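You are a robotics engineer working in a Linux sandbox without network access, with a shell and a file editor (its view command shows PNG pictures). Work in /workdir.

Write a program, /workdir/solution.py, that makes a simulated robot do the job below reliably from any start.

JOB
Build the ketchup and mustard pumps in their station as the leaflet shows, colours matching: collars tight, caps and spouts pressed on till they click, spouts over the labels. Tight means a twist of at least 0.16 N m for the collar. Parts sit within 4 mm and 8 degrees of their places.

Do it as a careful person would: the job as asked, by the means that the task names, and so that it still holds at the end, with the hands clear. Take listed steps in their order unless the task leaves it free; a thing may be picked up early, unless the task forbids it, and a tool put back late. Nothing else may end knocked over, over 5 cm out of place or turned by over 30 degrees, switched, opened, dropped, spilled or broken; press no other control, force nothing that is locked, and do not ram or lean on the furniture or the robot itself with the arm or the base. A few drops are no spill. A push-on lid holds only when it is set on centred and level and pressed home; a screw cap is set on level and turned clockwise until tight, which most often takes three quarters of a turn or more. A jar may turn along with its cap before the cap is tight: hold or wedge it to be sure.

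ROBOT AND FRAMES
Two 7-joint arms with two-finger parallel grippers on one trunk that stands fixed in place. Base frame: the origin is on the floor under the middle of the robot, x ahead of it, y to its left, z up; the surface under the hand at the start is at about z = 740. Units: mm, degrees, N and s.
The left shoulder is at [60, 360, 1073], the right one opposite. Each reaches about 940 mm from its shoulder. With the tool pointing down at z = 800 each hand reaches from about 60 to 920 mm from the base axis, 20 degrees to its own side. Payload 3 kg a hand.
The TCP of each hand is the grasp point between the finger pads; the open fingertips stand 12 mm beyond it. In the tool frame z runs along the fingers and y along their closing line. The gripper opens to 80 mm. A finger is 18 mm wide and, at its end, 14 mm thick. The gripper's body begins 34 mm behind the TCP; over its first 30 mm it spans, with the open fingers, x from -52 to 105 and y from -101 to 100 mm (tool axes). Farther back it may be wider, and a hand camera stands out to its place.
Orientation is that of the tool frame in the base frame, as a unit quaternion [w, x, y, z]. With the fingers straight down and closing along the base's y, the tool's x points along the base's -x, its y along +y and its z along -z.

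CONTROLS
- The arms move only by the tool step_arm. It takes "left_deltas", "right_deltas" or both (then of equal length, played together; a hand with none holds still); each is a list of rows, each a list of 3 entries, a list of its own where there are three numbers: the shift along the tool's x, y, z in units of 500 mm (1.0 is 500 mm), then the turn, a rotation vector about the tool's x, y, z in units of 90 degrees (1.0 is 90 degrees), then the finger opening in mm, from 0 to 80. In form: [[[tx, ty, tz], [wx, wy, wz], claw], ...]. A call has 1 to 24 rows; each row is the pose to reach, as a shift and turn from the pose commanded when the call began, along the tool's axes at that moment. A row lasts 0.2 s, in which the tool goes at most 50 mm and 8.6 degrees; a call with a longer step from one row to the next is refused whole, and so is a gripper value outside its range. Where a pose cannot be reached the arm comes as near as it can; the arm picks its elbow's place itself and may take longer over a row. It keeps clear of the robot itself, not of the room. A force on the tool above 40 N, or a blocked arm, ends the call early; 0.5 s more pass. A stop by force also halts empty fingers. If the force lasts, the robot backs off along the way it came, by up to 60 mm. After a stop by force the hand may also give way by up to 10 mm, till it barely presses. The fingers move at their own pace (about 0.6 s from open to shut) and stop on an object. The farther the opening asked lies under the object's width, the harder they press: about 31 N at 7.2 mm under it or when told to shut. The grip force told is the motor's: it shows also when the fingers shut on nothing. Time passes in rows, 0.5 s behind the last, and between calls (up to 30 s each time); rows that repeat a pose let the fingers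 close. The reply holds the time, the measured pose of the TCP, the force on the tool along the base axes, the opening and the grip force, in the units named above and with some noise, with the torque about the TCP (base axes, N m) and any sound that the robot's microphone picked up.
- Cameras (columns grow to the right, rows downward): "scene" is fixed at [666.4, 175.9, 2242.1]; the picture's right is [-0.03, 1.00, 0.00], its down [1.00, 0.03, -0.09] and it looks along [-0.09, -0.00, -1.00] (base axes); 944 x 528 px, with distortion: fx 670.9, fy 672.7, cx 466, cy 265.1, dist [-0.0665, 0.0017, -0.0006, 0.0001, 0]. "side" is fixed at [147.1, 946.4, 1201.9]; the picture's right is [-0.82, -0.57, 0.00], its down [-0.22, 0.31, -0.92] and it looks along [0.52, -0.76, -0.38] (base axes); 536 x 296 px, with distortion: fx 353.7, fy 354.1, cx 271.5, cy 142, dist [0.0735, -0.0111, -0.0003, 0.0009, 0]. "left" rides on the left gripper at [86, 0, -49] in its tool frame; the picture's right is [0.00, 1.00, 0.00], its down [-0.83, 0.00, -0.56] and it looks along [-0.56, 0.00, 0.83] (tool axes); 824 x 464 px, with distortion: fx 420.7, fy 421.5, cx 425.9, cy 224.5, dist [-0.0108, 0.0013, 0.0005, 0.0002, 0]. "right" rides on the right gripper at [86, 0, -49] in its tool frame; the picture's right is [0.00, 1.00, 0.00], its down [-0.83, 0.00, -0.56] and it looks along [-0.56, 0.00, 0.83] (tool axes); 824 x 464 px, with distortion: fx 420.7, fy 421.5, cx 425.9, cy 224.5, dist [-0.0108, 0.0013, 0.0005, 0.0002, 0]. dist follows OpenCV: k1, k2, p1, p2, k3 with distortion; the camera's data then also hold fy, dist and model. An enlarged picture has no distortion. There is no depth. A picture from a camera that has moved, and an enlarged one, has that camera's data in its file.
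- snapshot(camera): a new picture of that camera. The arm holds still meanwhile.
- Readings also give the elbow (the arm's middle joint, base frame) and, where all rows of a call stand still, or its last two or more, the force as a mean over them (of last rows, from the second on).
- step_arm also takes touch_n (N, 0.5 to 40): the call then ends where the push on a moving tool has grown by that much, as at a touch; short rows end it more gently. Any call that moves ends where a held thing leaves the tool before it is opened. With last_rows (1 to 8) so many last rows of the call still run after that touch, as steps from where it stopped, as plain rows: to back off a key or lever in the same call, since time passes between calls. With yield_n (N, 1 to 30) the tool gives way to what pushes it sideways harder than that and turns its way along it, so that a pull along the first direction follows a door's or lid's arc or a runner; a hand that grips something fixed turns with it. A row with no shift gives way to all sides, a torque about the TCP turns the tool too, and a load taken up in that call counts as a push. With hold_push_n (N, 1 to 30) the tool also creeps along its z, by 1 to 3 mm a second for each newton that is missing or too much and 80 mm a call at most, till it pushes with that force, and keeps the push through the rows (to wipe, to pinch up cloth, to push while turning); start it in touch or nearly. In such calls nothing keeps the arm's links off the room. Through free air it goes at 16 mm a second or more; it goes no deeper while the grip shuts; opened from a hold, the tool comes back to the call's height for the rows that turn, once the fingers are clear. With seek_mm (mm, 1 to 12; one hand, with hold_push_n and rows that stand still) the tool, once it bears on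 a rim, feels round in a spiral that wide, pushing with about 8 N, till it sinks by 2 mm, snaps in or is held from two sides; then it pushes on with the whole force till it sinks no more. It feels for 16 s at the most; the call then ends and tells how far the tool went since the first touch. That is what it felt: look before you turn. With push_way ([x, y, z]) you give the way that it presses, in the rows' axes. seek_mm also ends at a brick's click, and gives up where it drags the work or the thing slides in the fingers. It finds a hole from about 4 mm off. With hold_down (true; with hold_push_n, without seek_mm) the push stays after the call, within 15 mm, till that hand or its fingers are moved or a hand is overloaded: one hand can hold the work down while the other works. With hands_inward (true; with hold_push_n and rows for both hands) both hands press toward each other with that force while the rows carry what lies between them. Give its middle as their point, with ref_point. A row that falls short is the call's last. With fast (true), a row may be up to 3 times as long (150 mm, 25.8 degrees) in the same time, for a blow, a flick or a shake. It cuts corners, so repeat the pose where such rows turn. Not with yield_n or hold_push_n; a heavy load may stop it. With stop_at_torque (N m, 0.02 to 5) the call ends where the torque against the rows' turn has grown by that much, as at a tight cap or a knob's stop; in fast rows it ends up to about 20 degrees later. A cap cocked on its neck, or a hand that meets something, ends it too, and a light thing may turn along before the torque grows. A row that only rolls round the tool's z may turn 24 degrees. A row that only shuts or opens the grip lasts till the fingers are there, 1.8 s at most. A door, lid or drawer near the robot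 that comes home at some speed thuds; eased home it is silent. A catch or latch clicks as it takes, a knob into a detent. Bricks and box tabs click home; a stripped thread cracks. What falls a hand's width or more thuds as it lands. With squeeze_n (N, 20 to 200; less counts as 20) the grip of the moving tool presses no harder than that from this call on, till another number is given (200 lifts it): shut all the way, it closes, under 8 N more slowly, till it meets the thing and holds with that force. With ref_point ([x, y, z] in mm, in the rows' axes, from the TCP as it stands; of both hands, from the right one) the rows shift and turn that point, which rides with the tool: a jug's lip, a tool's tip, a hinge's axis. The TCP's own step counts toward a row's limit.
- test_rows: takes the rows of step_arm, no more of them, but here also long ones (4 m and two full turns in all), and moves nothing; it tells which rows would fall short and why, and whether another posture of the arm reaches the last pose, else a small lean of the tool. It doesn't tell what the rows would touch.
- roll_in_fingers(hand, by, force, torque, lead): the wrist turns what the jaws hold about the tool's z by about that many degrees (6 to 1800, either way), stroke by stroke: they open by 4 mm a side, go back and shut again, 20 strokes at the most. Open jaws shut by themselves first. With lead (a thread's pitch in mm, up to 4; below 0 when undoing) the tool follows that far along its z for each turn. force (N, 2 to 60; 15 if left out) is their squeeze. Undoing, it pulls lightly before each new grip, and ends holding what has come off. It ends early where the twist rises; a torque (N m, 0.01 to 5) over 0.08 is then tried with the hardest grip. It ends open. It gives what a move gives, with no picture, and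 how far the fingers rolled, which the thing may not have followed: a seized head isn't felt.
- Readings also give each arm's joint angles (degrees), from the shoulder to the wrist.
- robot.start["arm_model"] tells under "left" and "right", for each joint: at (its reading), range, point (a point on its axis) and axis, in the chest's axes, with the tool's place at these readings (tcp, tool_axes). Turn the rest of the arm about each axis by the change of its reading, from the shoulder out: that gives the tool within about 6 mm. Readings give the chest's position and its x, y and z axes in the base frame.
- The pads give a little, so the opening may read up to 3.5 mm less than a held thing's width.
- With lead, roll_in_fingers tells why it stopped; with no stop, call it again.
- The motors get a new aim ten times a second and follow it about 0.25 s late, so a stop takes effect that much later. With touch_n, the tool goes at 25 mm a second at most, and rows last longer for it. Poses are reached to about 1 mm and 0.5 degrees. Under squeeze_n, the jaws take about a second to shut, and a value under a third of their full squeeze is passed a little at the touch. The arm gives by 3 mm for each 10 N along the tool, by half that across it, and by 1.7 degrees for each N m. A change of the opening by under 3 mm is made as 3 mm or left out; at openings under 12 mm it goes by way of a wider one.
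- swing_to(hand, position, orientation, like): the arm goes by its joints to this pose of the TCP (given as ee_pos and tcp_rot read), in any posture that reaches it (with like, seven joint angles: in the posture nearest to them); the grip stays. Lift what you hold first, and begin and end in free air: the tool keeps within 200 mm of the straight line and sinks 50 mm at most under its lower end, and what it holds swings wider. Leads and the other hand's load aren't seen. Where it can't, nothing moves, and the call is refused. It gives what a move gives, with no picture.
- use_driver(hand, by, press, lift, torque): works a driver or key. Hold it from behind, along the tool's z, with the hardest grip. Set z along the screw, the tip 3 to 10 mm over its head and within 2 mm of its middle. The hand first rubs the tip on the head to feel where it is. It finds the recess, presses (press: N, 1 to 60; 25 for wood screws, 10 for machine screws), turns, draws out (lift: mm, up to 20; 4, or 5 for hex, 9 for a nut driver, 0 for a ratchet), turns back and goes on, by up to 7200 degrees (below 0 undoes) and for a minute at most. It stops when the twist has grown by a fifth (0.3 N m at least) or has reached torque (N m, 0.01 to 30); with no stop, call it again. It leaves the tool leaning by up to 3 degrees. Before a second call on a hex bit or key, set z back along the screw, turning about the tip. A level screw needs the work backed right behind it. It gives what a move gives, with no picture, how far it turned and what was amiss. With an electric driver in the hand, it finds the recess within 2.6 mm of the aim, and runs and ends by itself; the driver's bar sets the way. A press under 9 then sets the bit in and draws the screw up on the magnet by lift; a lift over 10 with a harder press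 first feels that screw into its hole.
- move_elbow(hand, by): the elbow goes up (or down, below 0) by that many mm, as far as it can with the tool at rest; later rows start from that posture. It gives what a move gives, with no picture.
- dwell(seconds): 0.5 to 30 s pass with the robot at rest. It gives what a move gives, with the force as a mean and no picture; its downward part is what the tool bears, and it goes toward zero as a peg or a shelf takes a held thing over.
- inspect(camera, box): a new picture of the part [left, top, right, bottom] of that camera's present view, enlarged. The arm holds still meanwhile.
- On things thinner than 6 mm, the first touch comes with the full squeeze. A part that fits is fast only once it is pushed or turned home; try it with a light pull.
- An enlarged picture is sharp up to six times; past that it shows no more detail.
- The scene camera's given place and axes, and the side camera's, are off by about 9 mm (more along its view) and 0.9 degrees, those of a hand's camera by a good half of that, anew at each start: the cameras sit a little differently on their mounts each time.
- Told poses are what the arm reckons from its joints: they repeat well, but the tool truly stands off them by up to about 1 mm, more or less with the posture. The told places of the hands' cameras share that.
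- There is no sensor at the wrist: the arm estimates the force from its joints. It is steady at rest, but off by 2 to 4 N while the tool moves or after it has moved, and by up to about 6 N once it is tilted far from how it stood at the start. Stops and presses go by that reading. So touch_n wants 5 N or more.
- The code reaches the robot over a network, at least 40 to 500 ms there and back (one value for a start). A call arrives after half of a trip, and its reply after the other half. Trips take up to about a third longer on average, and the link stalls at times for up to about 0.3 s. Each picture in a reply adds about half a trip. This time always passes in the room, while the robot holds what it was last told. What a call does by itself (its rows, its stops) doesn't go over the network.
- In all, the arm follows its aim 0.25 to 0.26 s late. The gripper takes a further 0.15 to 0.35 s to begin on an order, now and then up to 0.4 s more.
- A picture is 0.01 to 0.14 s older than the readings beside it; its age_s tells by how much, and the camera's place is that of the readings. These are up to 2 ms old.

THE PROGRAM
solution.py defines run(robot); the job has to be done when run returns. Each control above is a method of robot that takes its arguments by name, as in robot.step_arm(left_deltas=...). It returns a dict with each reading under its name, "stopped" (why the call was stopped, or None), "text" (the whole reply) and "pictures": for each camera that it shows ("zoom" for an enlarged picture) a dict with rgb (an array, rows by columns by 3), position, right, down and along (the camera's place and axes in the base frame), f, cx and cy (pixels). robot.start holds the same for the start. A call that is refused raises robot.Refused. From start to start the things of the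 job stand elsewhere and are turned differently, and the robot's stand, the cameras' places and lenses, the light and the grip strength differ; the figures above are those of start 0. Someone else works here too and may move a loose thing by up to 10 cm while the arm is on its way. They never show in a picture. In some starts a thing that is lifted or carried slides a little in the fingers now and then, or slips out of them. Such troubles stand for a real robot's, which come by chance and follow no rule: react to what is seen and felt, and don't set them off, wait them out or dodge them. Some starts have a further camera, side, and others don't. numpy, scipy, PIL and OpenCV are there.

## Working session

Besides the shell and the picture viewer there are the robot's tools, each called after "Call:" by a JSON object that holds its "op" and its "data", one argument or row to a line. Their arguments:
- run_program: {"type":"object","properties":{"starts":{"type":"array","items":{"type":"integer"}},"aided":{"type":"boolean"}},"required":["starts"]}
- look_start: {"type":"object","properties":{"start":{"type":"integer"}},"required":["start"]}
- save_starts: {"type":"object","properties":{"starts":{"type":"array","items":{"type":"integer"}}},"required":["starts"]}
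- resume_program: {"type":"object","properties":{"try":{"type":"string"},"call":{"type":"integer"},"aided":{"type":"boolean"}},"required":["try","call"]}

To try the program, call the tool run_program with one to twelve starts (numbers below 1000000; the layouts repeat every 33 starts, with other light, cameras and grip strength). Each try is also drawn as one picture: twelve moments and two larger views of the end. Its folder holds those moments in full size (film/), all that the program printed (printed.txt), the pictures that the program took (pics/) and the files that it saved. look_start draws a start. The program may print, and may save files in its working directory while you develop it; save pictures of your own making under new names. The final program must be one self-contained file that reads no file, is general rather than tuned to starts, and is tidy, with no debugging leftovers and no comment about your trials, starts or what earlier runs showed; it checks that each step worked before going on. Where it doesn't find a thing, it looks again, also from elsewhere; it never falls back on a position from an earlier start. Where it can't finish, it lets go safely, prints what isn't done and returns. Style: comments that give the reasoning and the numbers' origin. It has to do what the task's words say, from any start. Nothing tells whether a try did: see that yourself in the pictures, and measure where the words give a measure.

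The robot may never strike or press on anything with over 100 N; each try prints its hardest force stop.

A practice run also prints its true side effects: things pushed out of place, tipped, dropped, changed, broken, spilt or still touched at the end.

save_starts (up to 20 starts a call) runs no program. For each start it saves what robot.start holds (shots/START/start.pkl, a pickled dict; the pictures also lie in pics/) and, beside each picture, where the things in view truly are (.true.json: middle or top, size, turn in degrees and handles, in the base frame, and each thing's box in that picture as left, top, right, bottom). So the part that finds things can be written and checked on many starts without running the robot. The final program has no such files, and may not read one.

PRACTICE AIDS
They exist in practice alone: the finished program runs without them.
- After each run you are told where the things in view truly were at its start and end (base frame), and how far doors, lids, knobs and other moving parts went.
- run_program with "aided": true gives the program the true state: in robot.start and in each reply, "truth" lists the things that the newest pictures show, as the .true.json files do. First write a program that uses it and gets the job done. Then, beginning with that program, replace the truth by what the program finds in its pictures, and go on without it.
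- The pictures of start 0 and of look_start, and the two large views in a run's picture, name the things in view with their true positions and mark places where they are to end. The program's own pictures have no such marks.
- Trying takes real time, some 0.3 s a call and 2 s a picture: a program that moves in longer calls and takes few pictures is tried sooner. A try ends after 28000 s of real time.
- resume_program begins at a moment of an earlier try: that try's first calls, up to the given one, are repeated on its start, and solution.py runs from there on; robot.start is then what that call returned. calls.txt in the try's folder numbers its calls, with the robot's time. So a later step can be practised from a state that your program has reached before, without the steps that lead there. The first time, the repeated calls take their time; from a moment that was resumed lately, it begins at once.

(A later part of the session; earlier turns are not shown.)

```bash
cd /workdir; cat src/k_planning.py
```

```text
# ----------------------------------------------------------------------------------------------
# Planning: by which hand and grasp a part is taken, handed over and put in.
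# Costs have no unit: 1 is a clear drawback, such as a lean of 55 degrees.
# ----------------------------------------------------------------------------------------------

HAND_OVER_COST = 6


class Plan(SimpleNamespace):
    """The outcome of a search."""


def cheapest(trials):
    """Best-first search. A trial is a first cost and a generator, which yields a further cost after each of
    its ever dearer checks (infinite if that fails), and last its plan. Each check passed earns a head start,
    so that the search doesn't weigh all that is nearly as good."""
    heap = [(cost, k, cost, trial) for k, (cost, trial) in enumerate(trials) if cost < np.inf]
    heapq.heapify(heap)
    while heap:
        rank, k, cost, trial = heapq.heappop(heap)
        outcome = next(trial)
        if isinstance(outcome, Plan):
            outcome.cost = cost
            return outcome
        if outcome < np.inf:
            heapq.heappush(heap, (rank + outcome - 0.06, k, cost + outcome, trial))
    return None


def crowding(solid, poses, opening, least=0.8):
    """The cost of a hand's poses that come within 5 mm of the solid; infinite under the least room."""
    room = 5
    for T in poses:
        room = min(room, clearance(solid, T, opening))
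        if room < least:
            return np.inf
    return 2 * (1 - room / 5) ** 2


def lean_of(T):
    return np.degrees(np.arccos(np.clip(-T[..., 2, 2], -1, 1)))


def awkwardness(arm, T, failures):
    """The costs of tool poses that lean, turn the camera from the robot, lie far over or have failed before."""
    cost = (lean_of(T) / 55) ** 2 + 0.05 * (1 + T[..., 0, 0]) + np.maximum(0, 50 - arm.outward * T[..., 1, 3]) / 400
    for failed in failures:
        cost = cost + 2 * (np.abs(T - failed) / [0.6, 0.6, 0.6, 30] < 1).all((-1, -2))
    return np.where(arm.chain.overreach(T) < 0, cost, np.inf)


class Grasp:
    """A tool pose in a part's frame. On a round part, the grasps of a family differ only by their azimuth."""

    def __init__(self, kind, grip, tool, cost=0.0, family=None):
        self.kind, self.grip, self.width, self.tool, self.cost, self.family = kind, grip, grip.width, tool, cost, family or self

    @cached_property
    def fit_cost(self):
        """Whether the hand comes in and shuts without touching the part elsewhere."""
        if self.family is not self:
            return self.family.fit_cost
        if clearance(self.kind.solid, self.tool, self.width + 3) < 0.3:
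            return np.inf
        return crowding(self.kind.solid, (back(self.tool, mm) for mm in (0, 15, 35)), self.width + TAKING) / 2


def grasp_across(kind, grip, azimuth, lean, height, x, z):
    """The grasp across a round place that has its axis' point of that height at (x, z) on the pads."""
    tool = leaning((0, 0, height), azimuth, lean) @ shift(-x, 0, -z)
    # The pads span 8 mm to either side, and from 7 mm behind the TCP to 10 mm beyond it. A long line of
    # contact through their middle holds best, and near the part's middle.
    x, _, z = apply(inverse(tool), np.arange(grip.low, grip.high + 0.1)[:, None] * Z).T
    touching = np.sum((np.abs(x) <= 8) & (z >= -7) & (z <= 10))
    lever = np.linalg.norm(apply(grip.frame, height * Z) - kind.middle)
    return Grasp(kind, grip, grip.frame @ tool, max(0, 1 - touching / 15) + np.hypot(x, z / 2).min() / 12 + lever / 150)


@lru_cache(None)
def grasps(kind):
    """An even choice of the kind's grasps, and their tool poses as one array."""
    found = []
    for grip in kind.grips:
        turns = [grip.frame @ turn(Z, azimuth) @ inverse(grip.frame) for azimuth in range(15, 360, 15)]
        for height in np.linspace(grip.low + 2.5, grip.high - 2.5, int(np.sqrt(grip.high - grip.low - 4))):
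            for lean in range(-60, 61, 6) if kind is BALL else range(-180, 180, 15):
                for x, z in (0, 0), (0, 4), (0, 7.5), (-5.5, 7.5), (5.5, 7.5):
                    first = grasp_across(kind, grip, 0, lean, height, x, z)
                    found += [first] + [Grasp(kind, grip, T @ first.tool, first.cost, first if kind.round else None) for T in turns]
    return found, np.array([grasp.tool for grasp in found])


def way_in(T):
    """Poses on the way to a grasp and away from it with the part."""
    return [*(back(T, mm) for mm in (15, 35, NEAR)), *(up(P, mm) for mm in (25, 55, 90, 130) for P in (T, back(T, NEAR)))]


def roomiest_grasps(cell, part):
    """Grasps between those of the even choice that leave the hand the most room."""
    def shortage(numbers, grip, arm):
        grasp = grasp_across(kind, grip, *numbers)
        T, opening = part.pose @ grasp.tool, grasp.width + TAKING
        room = min(clearance(solid, P, opening, (3,)) for P in (T, back(T, 30), up(T, 40)))
        fingertips = solid.distances(apply(T, finger_skin(opening))).min()
        return (max(0, 1 - fingertips) + max(0, 1 - clearance(kind.solid, grasp.tool, opening, (3,))) - room
                + max(0, arm.chain.overreach(T) + 6) / 2)

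    kind, solid, found = part.kind, cell.solid(part), []
    for arm, grip in product(cell.arms, kind.grips):
        bounds = [(-180, 180), (-180, 180), (grip.low + 2.5, grip.high - 2.499), (-6, 6), (0, 8)]
        best = differential_evolution(shortage, bounds, args=(grip, arm), popsize=12, maxiter=50, tol=0, polish=False, seed=len(part.letdowns))
        found += [grasp_across(kind, grip, *numbers) for numbers in best.population]
    return found, np.array([grasp.tool for grasp in found])


def picking(cell, part, onward_costs=lambda arm, grasp: cycle([0]), tight=True):
    """The hand and grasp for a part where it lies."""
    def trial(arm, grasp, T, least, onward):
        opening = grasp.width + TAKING
        # The ground's height is well known: it is enough to miss it.
        yield np.inf if clearance(solid, T, opening) < least else crowding(solid, [up(T, 4)], opening, least) + grasp.fit_cost
        yield np.inf if clearance(solid, T, grasp.width) < least else next(onward)
        yield crowding(solid, way_in(T), opening, least)
        cost, posture = arm.reach(ways := [arm.way_out(T, back(T, NEAR)), arm.way_out(T)], solid)
        yield cost
        yield next(onward)
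        yield Plan(arm=arm, grasp=grasp, gate=ways[0][-1], posture=posture, least=least)

    def trials(choice, tools, least):
        # Most grasps fail plainly, with the hand from below or a fingertip in the table.
        tools = part.pose @ tools
        tips = tools[:, 2, 3] + 12 * tools[:, 2, 2] - 9 * np.abs(tools[:, 2, 0]) - 23 * np.abs(tools[:, 2, 1])
        possible = np.flatnonzero((lean_of(tools) < 80) & (tips > TABLE + least))
        for arm in cell.arms:
            for k, cost in zip(possible, awkwardness(arm, tools[possible], part.failures)):
                if cost < np.inf:
                    onward = onward_costs(arm, choice[k])
                    yield cost + choice[k].cost + next(onward), trial(arm, choice[k], tools[k], least, onward)

    solid = cell.solid(part)
    plan = cheapest(trials(*grasps(part.kind), 0.8))
    # In a tight corner the 2 mm that clearance() keeps round the hand's body are given up: it comes in by touch.
    return cheapest(trials(*roomiest_grasps(cell, part), -2)) if plan is None and tight else plan


class Planner:
    """Plans how a step's part gets into its place from a hand on one of these grips, with the things as they stand now."""

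    def __init__(self, cell, step, grips):
        self.cell, self.part, self.step, self.kind, self.grips = cell, step.part, step, step.kind, grips
        self.solid, self.goal, self.placings = cell.solid(step.part), step.frame(cell, step.release), {}

    def upright(self, tool):
        """The grasp as it counts for putting the part in: a spring goes in with the longer end down."""
        return turn(X, 180) @ tool if self.kind is SPRING and tool[2, 3] < 0 else tool

    def choices(self, grasp):
        """The tool poses, in the frame of the part's place, that come to the same for the part."""
        tools = [self.upright(grasp.tool)]
        if self.kind is BALL:
            tools = [leaning((0, 0, 0), 0, lean) @ shift(-inverse(grasp.tool)[:3, 3]) for lean in (0, -15, 15, -30, 30)]
        return np.concatenate([pose(spin(Z, np.radians(range(0, 360, 15) if self.kind.round else [0]))) @ tool for tool in tools])

    def least_placing_cost(self, grasp):
        if grasp.grip not in self.grips:
            return HAND_OVER_COST
        return 0 if self.kind is BALL else min((lean_of(self.upright(grasp.tool)) / 55) ** 2, HAND_OVER_COST)

    def placing(self, arm, grasp):
        """How this hand can put the part in, if it can: the tool's pose in the place's frame, and the way there."""
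        def trial(tool):
            T, opening, fall = self.goal @ tool, grasp.width + LETTING, self.step.entry + HOVER - self.step.release
            yield crowding(self.solid, [T], opening)
            yield crowding(self.solid, [*(up(T, mm) for mm in np.arange(15, fall + 30, 20)), *(back(T, mm) for mm in (15, 40, 80))], opening)
            ways = [arm.way_out(T, up(T, fall), back(up(T, fall), STAND_OFF)), arm.way_out(T, back(T, NEAR))]
            cost, posture = arm.reach(ways, self.solid)
            yield cost
            yield Plan(tool=tool, gate=ways[0][-1], posture=posture)

        if (arm, grasp.family) not in self.placings:
            tools = self.choices(grasp)
            # A hand from below would have to reach through the station.
            costs = np.where(self.least_placing_cost(grasp) < 3.3, awkwardness(arm, self.goal @ tools, self.part.failures), np.inf)
            self.placings[arm, grasp.family] = cheapest(zip(costs, map(trial, tools)))
        return self.placings[arm, grasp.family]

    def onward_costs(self, arm, grasp):
        """What it takes to put the part in from this grasp: a low estimate, and then two ever dearer corrections."""
        yield self.least_placing_cost(grasp)
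        placing = self.placing(arm, grasp)
        yield min(placing.cost if placing else np.inf, HAND_OVER_COST) - self.least_placing_cost(grasp)
        yield 0 if placing or self.meeting(arm, grasp) else HAND_OVER_COST

    @cached_property
    def placeable(self):
        """The grasps with which the hand has room at the part's place."""
        @lru_cache(None)
        def has_room(family):
            return any(clearance(self.solid, self.goal @ tool, family.width + LETTING) > 0.8 for tool in self.choices(family)[::2]) and family.fit_cost < np.inf

        return [grasp for grasp in grasps(self.kind)[0] if self.least_placing_cost(grasp) < 1 and has_room(grasp.family)]

    def meeting(self, giver, held):
        """A grasp with which the other hand can take the part over and put it in, and where it does so."""
        def trial(grasp):
            yield crowding(hand, [grasp.tool], grasp.width - 1)
            yield crowding(hand, (back(grasp.tool, mm) for mm in (0, 15, 35, 70)), grasp.width + TAKING)
            yield grasp.fit_cost
            yield crowding((HAND + fingers(grasp.width)).at(grasp.tool), (back(held.tool, mm) for mm in (15, 35, 70)), held.width + LETTING)
            placing = self.placing(giver.other, grasp)
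            yield placing.cost if placing else np.inf
            place = self.meeting_place(giver, held, grasp)
            yield 0 if place else np.inf
            yield Plan(**vars(place), grasp=grasp)

        hand = (HAND + fingers(held.width) + fingers(held.width + LETTING)).at(held.tool)
        # The wrists are too thick to meet at less than 70 degrees.
        return cheapest((grasp.cost, trial(grasp)) for grasp in self.placeable if grasp.tool[:3, 2] @ held.tool[:3, 2] < 0.34)

    def meeting_place(self, giver, held, grasp):
        """A pose of the part in which both hands come from their own sides, and from above or behind."""
        def trial(T):
            given, taken = T @ held.tool, T @ grasp.tool
            yield crowding(self.solid, [up(given, -30), up(taken, -30)], 80)
            cost, giving = giver.reach([[given, given], [given, back(given, FAR)]], self.solid)
            yield cost
            cost, taking = giver.other.reach([[taken, back(taken, FAR)]], self.solid)
            yield cost
            yield Plan(pose=T, giving=giving, taking=taking)

        across = unit(grasp.tool[:3, 2] - held.tool[:3, 2]) * giver.outward
        ahead = unit(grasp.tool[:3, 2] + held.tool[:3, 2] + 0.01 * held.tool[:3, 0])
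        frame = pose(Rotation.from_matrix(np.array([np.cross(across, ahead), across, ahead]).T).as_matrix(), held.tool[:3, 3])
        return cheapest((abs(pitch - 150) / 100 + abs(yaw) / 60 + abs(roll) / 60,
                         trial(shift(620, 0, CRUISE) @ turn(Z, yaw) @ turn(X, roll) @ turn(Y, pitch) @ inverse(frame)))
                        for pitch, yaw, roll in product((90, 120, 150, 180), (0, -30, 30), (0, -25, 25)))


def planner_for(cell, step):
    """Held by its tube, a spout tips easily between the pads: its later grips are for an outlet that is out of the first one's reach."""
    for grip in SPOUT.grips if step.kind is SPOUT else []:
        planner = Planner(cell, step, [grip])
        if any(planner.placing(arm, grasp) for grasp in planner.placeable for arm in cell.arms):
            return planner
    return Planner(cell, step, step.kind.grips)


def setting_down(cell, part):
    """An upright tool pose in which the held part rests on the table or a rack's plate, clear of all else and of the
    pumps to come; best where it stays in easy reach, and the other hand can take it in the same way."""
    def trial(T):
        below, toppled = apply(T, skin) * [1, 1, 0], apply(T, fallen) * [1, 1, 0]
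        floor = RACK_TOP if solid.distances(below + (TABLE + 4) * Z).max() < 0 else TABLE
        T, rooms = up(T, floor), [things[floor].distances(points + (floor + 2) * Z, 60).min() for points in (below, toppled)]
        yield sum(4 * (1 - room / 60) ** 2 for room in rooms) + max(0, toppled[:, 0].max() - 820) / 10 if rooms[0] > 5 else np.inf
        yield crowding(solid, [up(T, mm) for mm in (6, 40, 80)], part.grip.width + LETTING) + awkwardness(arm, T, part.failures)
        cost, posture = arm.reach(ways := [arm.way_out(T)], solid)
        yield cost
        yield min(3, *(arm.other.reach([arm.other.way_out(T @ turn(Z, half))], solid)[0] for half in (0, 180)))
        yield Plan(tool=T, gate=ways[0][-1], posture=posture)

    arm, skin = part.holder, apply(part.place, part.kind.skin)
    # What is let go on a point topples towards its middle, and then reaches as far as it was high.
    foot = skin[skin[:, 2].argmax()]
    fallen = skin + (foot[2] - skin[:, 2:]) * unit((apply(part.place, part.kind.middle) - foot) * [1, 1, 0])
    solid = cell.solid(part) + PUMPS.at(cell.station)
    things = {floor: solid.only(solid.high[:, 2] > floor + 1) for floor in (TABLE, RACK_TOP)}
    return cheapest((np.hypot(x - 570, y + 50 * arm.outward) / 250 + abs(azimuth) / 500, trial(leaning((x, y, max(foot[2], 12)), azimuth, 0)))
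                    for x, y, azimuth in product(np.arange(cell.low[0] + 80, 850, 30), np.arange(cell.low[1] + 90, cell.high[1] - 90, 30), range(-135, 181, 45)))
```

```bash
cd /workdir; cat src/l_handling.py src/m_screwing.py
```

```text
# ----------------------------------------------------------------------------------------------
# Taking a part, handing it over and putting it in.
# ----------------------------------------------------------------------------------------------

# Push fits take up to 30 N; the force stop is at 40 N.
PRESS = 30


def measure_held(part, view):
    """Refits a part that may have slid or turned between the pads, with the holder's view and the other hand's.
    A spring's outline is too blurred for that."""
    if part.shade != "steel":
        own = part.holder.look()
        T, share = fit(part.kind, part.shade, part.pose, [view, own], leeway((3, 0.5, 3), (2, 10, 4), own.tool), (10, 6, 3, 2))
        log("held", part, round(share, 2), "change", (apply(T, part.kind.middle) - part.middle) @ own.tool[:3, :3], np.degrees(rotation_vector(T @ inverse(part.pose))) @ own.tool[:3, :3], "before", truth(part.kind, part.pose, own.tool), "after", truth(part.kind, T, own.tool))
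        if share > 0.45:
            part.pose = T


def measure_spin(body):
    """A body may turn about its neck between the pads, and its square lip has to meet the well to 2 degrees."""
    T, share = fit(BODY, body.shade, body.pose, [body.holder.look()], leeway((5, 5, 1), (1.5, 1.5, 20), body.pose), (20, 14, 8, 5, 3, 2))
    log("spin", round(share, 2), np.degrees(rotation_vector(inverse(body.pose) @ T)), truth(BODY, body.pose))
    if share > 0.45:
        body.pose = body.pose @ turn(Z, heading((inverse(body.pose) @ T)[:, 0]), BARREL[:3, 3])


def take(arm, part, grasp, least=0.8):
    """Comes in on the part, looking at it on the way, and shuts the fingers on it."""
    cell, arm.opening = arm.cell, grasp.width + TAKING
    arm.descend(back(part.pose @ grasp.tool, NEAR))
    if part.holder:
        measure_held(part, arm.look())
    elif part.built:
        cell.measure_pump(part.shade, arm.look())
    else:
        cell.confirm(part, arm.look())
    T = part.pose @ grasp.tool
    if crowding(cell.solid(part) + arm.other.solid(), [T, *way_in(T)[:2]], arm.opening, least - 2) == np.inf:
        raise Setback(f"the {part} lies otherwise than it seemed from afar")
    arm.feel_way(T)
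    if apart(arm.tool, T)[0] < 3:
        arm.set_fingers(0)
    if arm.opening or not -3.5 < arm.gap - grasp.width < 2:
        part.failures.append(T)
        part.fumbles += 1
        if part.holder is None:
            cell.doubt(part)
        raise Setback(f"the {arm.side} hand got no hold of the {part}")
    # The pads have centred the part; along them it is where it was.
    offset = (inverse(arm.tool) @ T)[:3, 3] * [1, 0, 1]
    part.holder, part.place, part.grip = arm, shift(offset) @ inverse(grasp.tool), grasp.grip
    part.built, part.fumbles = False, 0


def pick(cell, part, plan):
    if plan is None:
        cell.doubt(part)
        raise Setback(f"no hand gets at the {part}")
    log("PICK", part, plan.arm.side, "cost", round(plan.cost, 1), "lean", round(lean_of(part.pose @ plan.grasp.tool)), "rel", round(lean_of(plan.grasp.tool)), plan.grasp.tool[:3, 3], plan.grasp.width, plan.least)
    plan.arm.swing(plan.gate, plan.posture)
    take(plan.arm, part, plan.grasp, plan.least)


def fetch(cell, step):
    pick(cell, step.part, picking(cell, step.part, planner_for(cell, step).onward_costs))
    step.dropped = False


def hand_over(part, plan):
    giver, taker = part.holder, part.holder.other
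    log("HANDOVER", part, "rel", round(lean_of(plan.grasp.tool)), plan.grasp.tool[:3, 3])
    taker.park()
    giver.swing(plan.pose @ inverse(part.place), plan.giving)
    taker.swing(back(part.pose @ plan.grasp.tool, FAR), plan.taking, beside_other=True)
    take(taker, part, plan.grasp)
    giver.let_go(FAR)
    giver.park()


def set_down(cell, part):
    """Lays a held part on a free patch of the table that both hands reach, and finds out how it lies there."""
    arm, plan = part.holder, setting_down(cell, part)
    if plan is None:
        raise Setback(f"there is no room to lay the {part} down")
    log("SETDOWN", part, plan.tool[:3, 3], round(plan.cost, 1))
    # Should the part have to be laid down again, it will be elsewhere.
    part.failures.append(plan.tool)
    arm.swing(plan.gate, plan.posture)
    arm.descend(up(plan.tool, 25))
    arm.feel_way(up(plan.tool, -5))
    part.lose()
    arm.let_go()
    cell.search(part)


def carry_over(cell, step, placing):
    """Brings the held part over its place, and measures the pump or the held body on the way."""
    def at(height):
        return step.frame(cell, height) @ inverse(part.place)

    part, arm = step.part, step.part.holder
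    # The part looks the same in the pose that the plan has chosen for it.
    part.place = inverse(placing.tool)
    arm.swing(placing.gate, placing.posture)
    arm.descend(back(at(step.entry + HOVER), STAND_OFF))
    if part.kind is BODY:
        measure_spin(part)
    else:
        cell.measure_pump(step.colour, arm.look())
    log("carried", part, truth(part.kind, part.pose, arm.tool))
    # The part may have slid down in the fingers: the last 10 mm go by touch.
    arm.move(at(step.entry + HOVER), at(step.entry + 10))


def insert(cell, step):
    """Lowers the held part by touch, presses it home if it is a push fit, and lets it go."""
    def excess():
        return part.pose[2, 3] - step.frame(cell, step.release)[2, 3]

    part, arm, cell.sounds = step.part, step.part.holder, ""
    # A part that the hand takes all the way to its seat is to be felt there.
    beyond = 8 * (step.release == step.seat)
    arm.feel_way(step.frame(cell, step.release - beyond) @ inverse(part.place))
    log("excess", round(excess(), 1))
    if excess() > 3:
        arm.press(10, seek_mm=4 + 2 * part.fumbles)
        log("excess after seek", round(excess(), 1))
    # A part that has slid in the fingers is deeper than it seems; well past its entry it is guided anyway.
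    if excess() > np.clip(step.entry - step.release - 4, 3, 10) or beyond and excess() < -5.5:
        part.failures.append(step.frame(cell, step.release) @ inverse(part.place))
        part.fumbles += 1
        cell.station_in_doubt = part.kind is BODY
        raise Setback(f"the {part} didn't go in")
    step.settle(cell)
    # A spout can't be swivelled once it has clicked: it is let go and looked at first.
    finish(cell, step, arm, press=part.kind is CAP)


def finish(cell, step, arm, press):
    """Lets the part go. A body has then to show level in its well, and a spout on its outlet; a ball has to
    thud into the barrel, or glint in the outlet. The others have been felt to go in."""
    part, there = step.part, True
    if press:
        arm.press(PRESS)
    for sound in re.findall("snap|click|pop", cell.sounds):
        part.clicked = sound != "pop"
    arm.let_go()
    log("PLACED", part, cell.sounds, arm.look() and "", truth(part.kind, part.pose))
    if part.kind is BODY:
        there = cell.refit_pump(step.colour, arm.look())
    elif part.kind is SPOUT:
        # Till it is pressed on, it sags under its tube's weight.
        weights = leeway(1, (1 if press else 6, 0.7, 15), part.pose)
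        part.pose, share = fit(SPOUT, part.shade, part.pose, [arm.look()], weights, (14, 10, 6, 3, 2), cell.solid(part))
        log("spout", round(share, 2), np.degrees(rotation_vector(inverse(step.frame(cell, step.seat)) @ part.pose)), truth(SPOUT, part.pose))
        there = share > 0.4
    elif part.kind is BALL:
        there = "thud" in cell.sounds if step.axis is BARREL else sum(glints(cell.view_down(arm, part.middle), part.middle, Solid())) > 0.5
    if not there:
        part.lose()
        raise Setback(f"the {part} doesn't show in its place")


def choose_part(cell, step):
    """A part in the hand comes first, then one that has just been lost, then one that has given the least trouble.
    Of equal parts, each pump gets those on its own side."""
    def rank(part):
        aside = np.inf if part.pose is None else part.pose[1, 3] * (-1 if step.colour == "red" else 1)
        return part.holder is None, part.last_seen is None, part.pose is None, len(part.letdowns), aside

    return min((part for part in cell.parts if part.kind is step.kind and part.shade in (step.colour, "steel") and not part.built), key=rank)


def recover(cell, step):
    """Finds the step's part again. What went missing right over its place, and is nowhere else, has dropped in."""
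    part = step.part
    if part.last_seen is not None and np.linalg.norm(part.last_seen[:2] - step.frame(cell, 0)[:2, 3]) < 40:
        step.dropped = part.kind is not BODY
    cell.search(part)
    if part.pose is None and step.dropped:
        step.settle(cell)
    elif part.pose is None:
        raise Setback(f"the {part} is nowhere to be seen")


def put_in(cell, step):
    """Gets a part for the step, from wherever it is now, into its place."""
    while step.part is None or not step.part.built:
        part = step.part = step.part if step.dropped else choose_part(cell, step)
        if part.pose is None:
            recover(cell, step)
        elif part.holder is None:
            fetch(cell, step)
        else:
            planner, held = planner_for(cell, step), Grasp(part.kind, part.grip, inverse(part.place))
            if part.fumbles < 2 and (placing := planner.placing(part.holder, held)):
                carry_over(cell, step, placing)
                insert(cell, step)
            elif part.fumbles < 2 and (meeting := planner.meeting(part.holder, held)):
                hand_over(part, meeting)
            else:
                set_down(cell, part)
                raise Setback(f"the {part} has to be taken anew")


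def press_home(cell, step):
    """Takes hold of a spout that rests on its outlet, or a cap that hasn't clicked, sets it straight and presses it.
    Of the 8 degrees that are allowed, the pump's play in its well and the picture's error take up 2.5."""
    def amiss():
        return not part.clicked or apart(part.pose, step.frame(cell, step.seat))[1] > 5.5

    part = step.part
    if amiss():
        fetch(cell, step)
        arm, T = part.holder, step.frame(cell, step.seat + 1) @ inverse(part.place)
        step.settle(cell)
        arm.move(T)
        finish(cell, step, arm, press=True)
    if amiss():
        raise Setback(f"the {part} " + ("doesn't point over its label" if part.clicked else "didn't click"))
# ----------------------------------------------------------------------------------------------
# Screwing a collar down. The plunger's rod would meet the palm of an upright hand, so the hand
# leans and goes round the rod on a cone, stroke by stroke.
# ----------------------------------------------------------------------------------------------

# The thread takes the collar down by 3 mm a turn, from its seat to this height above the plate: that makes 960 degrees,
# and up to a turn more passes before it catches.
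PITCH, TIGHT, THREAD = 3, 4, 960
# Well above both the 0.16 N m that are asked for and the reading's scatter of 0.2 N m, and under the
# 0.5 N m at which the pads of a weak grip slip.
TORQUE = 0.4


def plan_strokes(cell, step):
    """The hand, its grasp at the start of a stroke, and the stroke's length in degrees."""
    @lru_cache(None)
    def cost_at(grasp, azimuth):
        return crowding(solid, [tight @ turn(Z, azimuth) @ grasp.tool], opening)

    def trial(arm, grasp, first, length):
        azimuths = range(first, first - length - 1, -10)
        yield max(cost_at(grasp, azimuth % 360) for azimuth in azimuths)
        arc = [tight @ turn(Z, azimuth) @ grasp.tool for azimuth in azimuths]
        yield awkwardness(arm, np.array(arc), step.part.failures).max() / 2
        yield crowding(solid, [back(arc[0], mm) for mm in (15, 40, 80)], opening)
        cost, posture = arm.reach(ways := [arm.way_out(arc[0], back(arc[0], NEAR)), arc], solid)
        yield cost
        yield Plan(arm=arm, tool=turn(Z, first) @ grasp.tool, length=length, gate=ways[0][-1], posture=posture)

    solid, tight, opening = cell.solid(step.part), step.frame(cell, TIGHT), COLLAR.grips[0].width + LETTING
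    # The collar's axis runs through the pads' middle line: from their corners, the grip would work its way off.
    choice = [grasp_across(COLLAR, COLLAR.grips[0], 0, lean, height, 0, z)
              for lean, height, z in product((35, 40, 45, 55, -40, -45, -55), (9, 12, 15, 18), (0, 3, 6))]
    return cheapest((3 * grasp.cost + 120 / length + (lean_of(grasp.tool) / 55) ** 2 / 2, trial(arm, grasp, first, length))
                    for arm, grasp, first, length in product(cell.arms, choice, range(0, 360, 10), (120, 100, 80, 60, 40)))


def screw_down(cell, step):
    """Turns the collar clockwise till three strokes in a row end at the torque. Long past the thread's end it is
    tight even without that: the pads have then been slipping round it."""
    def at(degrees):
        return step.frame(cell, max(TIGHT, step.seat + 1 - PITCH * (step.turned + degrees) / 360)) @ turn(Z, -degrees) @ plan.tool

    def arc(first, last, per_row):
        return [at(degrees) for degrees in np.linspace(first, last, min(int(abs(last - first) / per_row) + 2, 25))[1:]]

    plan = plan_strokes(cell, step)
    if plan is None:
        raise Setback("no hand can go round the collar")
    log("SCREW", plan.arm.side, plan.length, "lean", round(lean_of(plan.tool)), plan.tool[:3, 3], round(plan.cost, 1))
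    arm, width, stops = plan.arm, COLLAR.grips[0].width, 0
    arm.swing(plan.gate, plan.posture)
    arm.opening = width + LETTING
    arm.descend(back(at(0), NEAR))
    cell.measure_pump(step.colour, arm.look())
    # Should the strokes go wrong, the next plan will keep away from these.
    step.part.failures.append(at(0))
    arm.feel_way(at(0))
    if apart(arm.tool, at(0))[0] > 3:
        raise Setback("the hand doesn't get round the collar")
    # The grip draws the tool aside of the commanded pose; rows that counted from there would wander off, stroke by stroke.
    commanded = arm.tool
    while stops < 3 and step.turned < 2.5 * THREAD:
        arm.set_fingers(0)
        if abs(arm.gap - width + 1) > 3:
            raise Setback("the fingers got no hold of the collar")
        # A stop takes a quarter of a second: near the thread's end the hand turns slowly, or the station would turn along.
        start, stroke = arm.tool, arc(0, plan.length, 7 if step.turned + plan.length < THREAD else 3)
        stopped = arm.play(stroke, commanded, stop_at_torque=TORQUE)
        done, commanded = apart(start, arm.tool)[1], arm.tool if stopped else stroke[-1]
        stops = (stops + 1 if done < 25 else 1) if stopped else 0
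        step.turned += done
        log("turned", round(done), round(step.turned), stops)
        arm.set_fingers(width + LETTING)
        arm.play(rows_through(commanded, *arc(done, 0, 7)), commanded)
        commanded = at(0)
    arm.let_go()
    if step.turned < 0.9 * THREAD:
        raise Setback("the collar doesn't run down its thread")
    step.part.pose = step.frame(cell, TIGHT)
    log("SCREWED", arm.look() and "", truth(COLLAR, step.part.pose))
```

```bash
cd /workdir; cat src/e_views.py src/f_fitting.py
```

```text
# ----------------------------------------------------------------------------------------------
# Pictures. Only the hand cameras are used: they come close, and they can be calibrated.
# ----------------------------------------------------------------------------------------------

CAMERA = shift(86, 0, -49) @ pose(np.array([[0, 1, 0], [-0.829, 0, -0.559], [-0.559, 0, 0.829]]).T)


def ramp(values, low, high):
    return np.clip((values - low) / (high - low), 0, 1)


class View:
    def __init__(self, picture, arm, hands):
        self.K = np.array([[picture["f"], 0, picture["cx"]], [0, picture.get("fy", picture["f"]), picture["cy"]], [0, 0, 1]])
        rgb = np.ascontiguousarray(picture["rgb"])
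        self.size = rgb.shape[1::-1]
        maps = cv2.initUndistortRectifyMap(self.K, np.array(picture.get("dist", np.zeros(5))), None, self.K, self.size, cv2.CV_32FC1)
        self.rgb = cv2.remap(rgb, *maps, cv2.INTER_CUBIC, borderMode=cv2.BORDER_REPLICATE)
        self.arm, self.posture, self.told_tool, self.hands, self.shades = arm, arm.posture, arm.told, hands, {}
        told = pose(np.array([picture[axis] for axis in ("right", "down", "along")]).T, picture["position"])
        self.on_mount = inverse(arm.told @ CAMERA) @ told
        self.place()

    def place(self):
        """Sets the camera's pose by the arm's calibration."""
        self.tool = self.arm.chain.drift(self.posture, self.arm.offsets) @ self.told_tool
        self.pose = self.tool @ self.arm.camera @ self.on_mount
        self.eye, self.P = self.pose[:3, 3], self.K @ inverse(self.pose)[:3]

    def project(self, points):
        """Pixels and depths."""
        p = points @ self.P[:, :3].T + self.P[:, 3]
        return p[..., :2] / np.maximum(p[..., 2:], 1), p[..., 2]

    def covers(self, pixels, border=3):
        return ((pixels > border) & (pixels < np.array(self.size) - 1 - border)).all(-1)

    def rays(self, pixels):
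        """Directions through the pixels, per mm of depth."""
        return np.concatenate([pixels, np.ones_like(pixels[..., :1])], -1) @ (self.pose[:3, :3] @ np.linalg.inv(self.K)).T

    def blank(self, image, solid, rim):
        """A copy of the image with 0 where the solid shows, and that many pixels round it."""
        mask = np.zeros_like(image)
        for piece in solid.pieces:
            pixels, depths = self.project(piece.reshape(-1, 3))
            if depths.min() > 1:
                cv2.fillConvexPoly(mask, cv2.convexHull(pixels.astype(np.int32)), 1)
        return image * (cv2.dilate(mask, np.ones((2 * rim + 1,) * 2)) == 0)

    def shade(self, name, place):
        """How surely each pixel shows red, yellow, the table's blue, dark, an edge, or steel near that place (1 to 255)."""
        per_mm = np.clip(round(2 * self.K[0, 0] / np.linalg.norm(place - self.eye)) / 2, 1, 6) if name == "steel" else 0
        if (name, per_mm) not in self.shades:
            r, g, b = cv2.split(cv2.GaussianBlur(self.rgb.astype(np.float32), (0, 0), 0.8))
            # Ratios hold in any light; the 12 grey levels quiet the grain in dark places.
            bright = np.maximum(np.maximum(r, g), b) + 12
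            if name == "red":
                sure = ramp((r - np.maximum(g, b) - 0.9 * np.maximum(g - b, 0)) / bright, 0.04, 0.38)
            elif name == "yellow":
                sure = ramp((np.minimum(r, g) - b - 0.9 * np.maximum(r - g, 0)) / bright, 0.05, 0.27)
            elif name == "blue":
                sure = ramp((b - r) / bright, 0.0, 0.2)
            elif name == "dark":
                sure = ramp(-bright, -160, -20)
            elif name == "edge":
                slope = np.hypot(cv2.Sobel(g, -1, 1, 0), cv2.Sobel(g, -1, 0, 1)) / 8
                sure = ramp(slope / (cv2.blur(g, (7, 7)) + 30), 0.012, 0.05)
            else:
                # Steel is a patch of fine glints, above the grain. Closing fills the gaps between a
                # spring's coils; opening then wipes out the thin lines that other things' edges leave.
                fine = np.abs(r - cv2.GaussianBlur(r, (0, 0), max(1.2, 0.6 * per_mm))) / (cv2.blur(r, (9, 9)) + 30)
                sure = ramp(fine - 3 * np.median(fine), 0.005, 0.025)
                for operation, mm in (cv2.MORPH_CLOSE, 5), (cv2.MORPH_OPEN, 7):
                    sure = cv2.morphologyEx(sure, operation, cv2.getStructuringElement(cv2.MORPH_ELLIPSE, (int(mm * per_mm) | 1,) * 2))
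            self.shades[name, per_mm] = (1 + 254 * sure).astype(np.uint8)
        return self.shades[name, per_mm]


def lookup(image, pixels):
    return cv2.remap(image, pixels.astype(np.float32), None, cv2.INTER_LINEAR, borderMode=cv2.BORDER_REPLICATE).astype(np.float32)


class Grid:
    """Cells in a box over the table."""

    def __init__(self, low, high, cell):
        self.low, self.cell = np.array(low, float), cell
        self.shape = tuple(((np.array(high) - low) // cell).astype(int) + 1)

    def places(self, cells):
        return self.low[:np.shape(cells)[-1]] + self.cell * np.asarray(cells)

    def cells(self, places):
        return np.round((places - self.low[:np.shape(places)[-1]]) / self.cell).astype(np.int32)

    def layer(self, view, image, z, known):
        """The image as thrown on the level z; 0 where the view doesn't reach or something known is in the way."""
        H = view.P @ [[0, self.cell, self.low[0]], [self.cell, 0, self.low[1]], [0, 0, z], [0, 0, 1]]
        layer = cv2.warpPerspective(image, H, self.shape[1::-1], flags=cv2.INTER_NEAREST | cv2.WARP_INVERSE_MAP)
        layer[H[2, 0] * np.arange(self.shape[1]) + H[2, 1] * np.arange(self.shape[0])[:, None] < -H[2, 2]] = 0
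        for piece in (view.hands + known).pieces:
            corners = piece.reshape(-1, 3) - view.eye
            level = z - view.eye[2]
            if corners[:, 2].max() > level + 1:
                shadow = view.eye[:2] + corners[:, :2] * level / np.clip(corners[:, 2:], level, -5)
                cv2.fillConvexPoly(layer, cv2.convexHull(self.cells(shadow)[:, ::-1].copy()), 0)
        return layer

    def vote(self, views, shade, known=Solid()):
        """The shade's mean (0 to 1) in each cell over the views that see it; half of that if one view alone does.

        A known thing of the same shade tells nothing about the cells in front of it.
        """
        total, count = np.zeros(self.shape, np.uint16), np.zeros(self.shape, np.uint8)
        for view in views:
            below = view.eye + view.pose[:3, 2] * (view.eye[2] - TABLE) / max(-view.pose[2, 2], 0.5)
            image = view.blank(view.shade(shade, below), known.only(known.shades == shade), 2)
            for k in range(self.shape[2]):
                layer = self.layer(view, image, self.low[2] + k * self.cell, known)
                total[..., k] += layer
                count[..., k] += layer > 0
        return total / (np.float32(255) * np.maximum(count, 2))
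# ----------------------------------------------------------------------------------------------
# Fitting a shape to pictures: its outline is drawn onto the border of its shade.
# ----------------------------------------------------------------------------------------------


def outline(view, solid, spacing):
    """Points on the solid's silhouette, and the outward directions there in the picture."""
    points, outward, owners, hulls = [], [], [], []
    for k, piece in enumerate(solid.pieces):
        corners = piece.reshape(-1, 3)
        pixels = view.project(corners)[0]
        ring = cv2.convexHull(pixels.astype(np.float32), returnPoints=False)[:, 0]
        corners, pixels = corners[np.r_[ring, ring[0]]], pixels[np.r_[ring, ring[0]]]
        normals = unit(np.diff(pixels, axis=0)[:, ::-1] * [1, -1])
        way = np.r_[0, np.cumsum(np.linalg.norm(np.diff(corners, axis=0), axis=1))]
        steps = np.arange(spacing / 2, way[-1], spacing)
        points.append(np.stack([np.interp(steps, way, column) for column in corners.T], 1))
        outward.append(normals[np.searchsorted(way, steps) - 1])
        owners += [k] * len(steps)
        hulls.append((normals, np.sum(normals * pixels[:-1], 1)))
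    points, outward = np.vstack(points), np.vstack(outward)
    pixels, depths = view.project(points)
    beside = pixels + outward * (view.K[0, 0] / np.maximum(depths, 1))[:, None]
    covered = [((beside @ normals.T - offsets).max(1) < 0) & (np.array(owners) != k) for k, (normals, offsets) in enumerate(hulls)]
    keep = ~np.any(covered, 0) & view.covers(pixels) & (depths > 20)
    return points[keep], outward[keep]


def borders(view, shade, points, outward, reach):
    """For each point the border of the shade within `reach` mm: a plane through the eye, and how clear it is."""
    pixels, depths = view.project(points)
    per_mm = view.K[0, 0] / depths[:, None]
    step = np.maximum(reach * per_mm / 10, 0.5)
    offsets = np.arange(-13, 14)
    line = lookup(view.shade(shade, points[0]), pixels[:, None] + (offsets * step)[..., None] * outward[:, None]) / 255
    # A border is a fall of the shade over six steps; of two borders the nearer one counts for more.
    fall = line[:, :-6] - line[:, 6:]
    best = np.argmax(fall * np.exp(-(offsets[3:-3] * step / per_mm / reach) ** 2), 1)[:, None]
    drops = np.take_along_axis(np.maximum(-np.diff(line), 0), best + np.arange(6), 1) + 1e-6
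    found = offsets[0] + best + 0.5 + (drops @ np.arange(6) / drops.sum(1))[:, None]
    # The glints of steel bloom about 1.1 mm past its edge.
    border = pixels + (found * step - 1.1 * per_mm * (shade == "steel")) * outward
    planes = np.c_[outward, -np.sum(outward * border, 1)] @ view.P
    return planes / np.linalg.norm(planes[:, :3], axis=1, keepdims=True), ramp(np.take_along_axis(fall, best, 1)[:, 0], 0.15, 0.5)


def leeway(shifts, turns, frame=np.eye(4)):
    """How far a pose may be off, in mm along and degrees about the frame's axes, as weights."""
    weights = np.zeros((6, 6))
    weights[:3, :3] = frame[:3, :3].T / np.broadcast_to(shifts, 3)[:, None]
    weights[3:, 3:] = frame[:3, :3].T / np.radians(np.broadcast_to(turns, 3))[:, None]
    return weights


def telling(view, points, shade, known):
    """Whether a border of that shade would show at these points: none does behind other things, nor in front of
    those of the same shade."""
    backdrop = known.only(known.shades == shade)
    return ~(view.hands.hides(view.eye, points, 1.5) | known.hides(view.eye, points, -0.5) | backdrop.hides(view.eye, 3 * points - 2 * view.eye, 1))


def fit(kind, shade, T, views, weights, reaches=(8, 5, 3, 2), known=Solid()):
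    """The pose near T that suits the views best, and the share of its outline that the views confirm."""
    first, share = T, 0.0
    spacing = np.ptp(np.r_[kind.shown.low, kind.shown.high], axis=0).max() / 20
    views = [view for view in views if view.covers(view.project(apply(T, kind.middle))[0], -0.2 * view.size[1])]
    for reach in reaches:
        shown, steel, sights = kind.shown.at(T), kind.steel.at(T), []
        for view in views:
            points, outward = outline(view, shown, spacing)
            if len(points):
                clear = telling(view, points, shade, known) & ~steel.hides(view.eye, points, 1)
                if clear.sum() > 3:
                    sights.append((view, apply(inverse(T), points[clear]), outward[clear]))
        if not sights:
            return first, 0.0
        own = np.vstack([points for _, points, _ in sights])
        for _ in range(2):
            planes, clarity = map(np.concatenate, zip(*(borders(view, shade, apply(T, points), outward, reach) for view, points, outward in sights)))
            for _ in range(3):
                points, centre = apply(T, own), apply(T, kind.middle)
                errors = np.sum(planes[:, :3] * points, 1) + planes[:, 3]
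                # Neighbouring points err alike, so each is trusted to 1 mm only; strays count less and less.
                trust = np.sqrt(clarity) / (1 + (errors / (0.4 * reach)) ** 2)
                A = np.c_[planes[:, :3], np.cross(points - centre, planes[:, :3])] * trust[:, None]
                gone = np.r_[centre - apply(first, kind.middle), rotation_vector(T @ inverse(first))]
                change = -np.linalg.solve(A.T @ A + weights.T @ weights, A.T @ (trust * errors) + weights.T @ weights @ gone)
                T = shift(centre + change[:3]) @ twist(change[3:]) @ shift(-centre) @ T
        # A few points may fit by chance, the more likely the more views there are to choose from.
        share = np.sum(clarity * ramp(-np.abs(errors), -1.8, -0.8)) / (len(errors) + 10 * min(len(views), 4))
    return T, share


def rested(kind, T, doubt):
    """A fitted pose as the part can rest: upright if it leans by no more than the doubt, and not in the table."""
    if angle_between(T[:3, 2], Z * np.sign(T[2, 2])) < doubt:
        T = aligned(T @ shift(kind.middle), Z * np.sign(T[2, 2])) @ shift(-kind.middle)
    # A part that seems to dip in by more than a fit's error hangs over the table's edge.
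    dip = TABLE - apply(T, kind.skin)[:, 2].min()
    return up(T, dip) if 0 < dip < 4 else T


def marks_seen(kind, shade, T, views, known):
    """From 1 if the part's bare marks show as gaps in its shade, to -1 if the shade covers them."""
    marks, shown, values = apply(T, kind.marks), kind.shown.at(T), []
    for view in views:
        pixels = view.project(marks)[0]
        beyond = marks + 150 * unit(marks - view.eye)
        telling = view.covers(pixels) & shown.hides(view.eye, beyond, -1) & ~(shown + view.hands + known).hides(view.eye, marks)
        # Little light gets into a hole.
        usual = np.percentile(lookup(view.rgb, view.project(apply(T, kind.skin))[0][None])[0].max(1), 70)
        lit = ramp(lookup(view.rgb, pixels[None])[0].max(1) / (usual + 1), 0.35, 0.6)
        values.append((1 - lit * lookup(view.shade(shade, marks[0]), pixels[None])[0] / 127)[telling])
    return np.concatenate(values).sum() / (sum(map(len, values)) + len(marks))


def roundness(views, centres, known):
    """How sharp a border runs round a ball at each of these places, which lie close together.

    A polished ball has no shade of its own. On a rack its outline shows; on the table, the line on which it
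    mirrors the horizon. Soft shadows change as much just outside such a line as across it.
    """
    scores, middle = [np.zeros(len(centres))], centres.mean(0)
    for view in views:
        sight = unit(view.eye - middle)
        for line in circle(np.zeros(3), sight, 7), 7 * unit(sight + circle(np.zeros(3), Z, 1)):
            clear = in_sight(view, middle + line, known)
            if clear.sum() > 20:
                step = max(0.6, np.linalg.norm(middle - view.eye) / view.K[0, 0]) * unit(line - line.mean(0))
                inner, outer, far = (lookup(view.rgb, view.project(centres[:, None] + (line + k * step)[clear])[0]) for k in (-1, 1, 3))
                contrast = np.abs(inner - outer).sum(-1) - np.abs(outer - far).sum(-1)
                scores.append(np.clip(contrast / (outer.sum(-1) + 60) / 0.15, -0.3, 1).mean(1))
    return np.sum(scores, 0) / max(len(scores) - 1, 2)


def in_sight(view, points, known):
    return view.covers(view.project(points)[0], 12) & ~view.hands.hides(view.eye, points, 2) & ~known.hides(view.eye, points, -1)


def glints(views, centre, known):
    """For each view that has the place in sight, how surely a lamp glints there: a white spot that is brighter
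    than all on a ring of 3.5 mm round it. Edges, corners and tubes have none."""
    found = []
    for view in views:
        if in_sight(view, centre[None] + 4 * Z, known)[0]:
            ring = circle(np.zeros(3), centre - view.eye, 1)
            spots = centre + np.mgrid[-4.5:4.6:0.5, -4.5:4.6:0.5].reshape(2, -1).T @ ring[[0, 8]]
            white = lookup(view.rgb, view.project(spots[:, None] + np.vstack([np.zeros(3), 3.5 * ring]))[0]).min(-1)
            found.append(ramp(np.max((white[:, 0] - white[:, 1:].max(1)) / (white[:, 0] + 20)), 0.02, 0.15))
    return found


def fit_ball(centre, views, known, reach):
    """The best place for a ball on the same level, and a score of its roundness and glints: 0.5 to 0.8 for a ball."""
    for span in reach, reach / 6:
        centres = centre + np.mgrid[-1:1:17j, -1:1:17j, 0:1].reshape(3, -1).T * span
        scores = roundness(views, centres, known)
        centre = centres[np.argmax(scores)]
    seen = glints(views, centre, known)
    return shift(centre), np.sqrt(max(scores.max(), 0) * sum(seen) / (len(seen) + 1))
```

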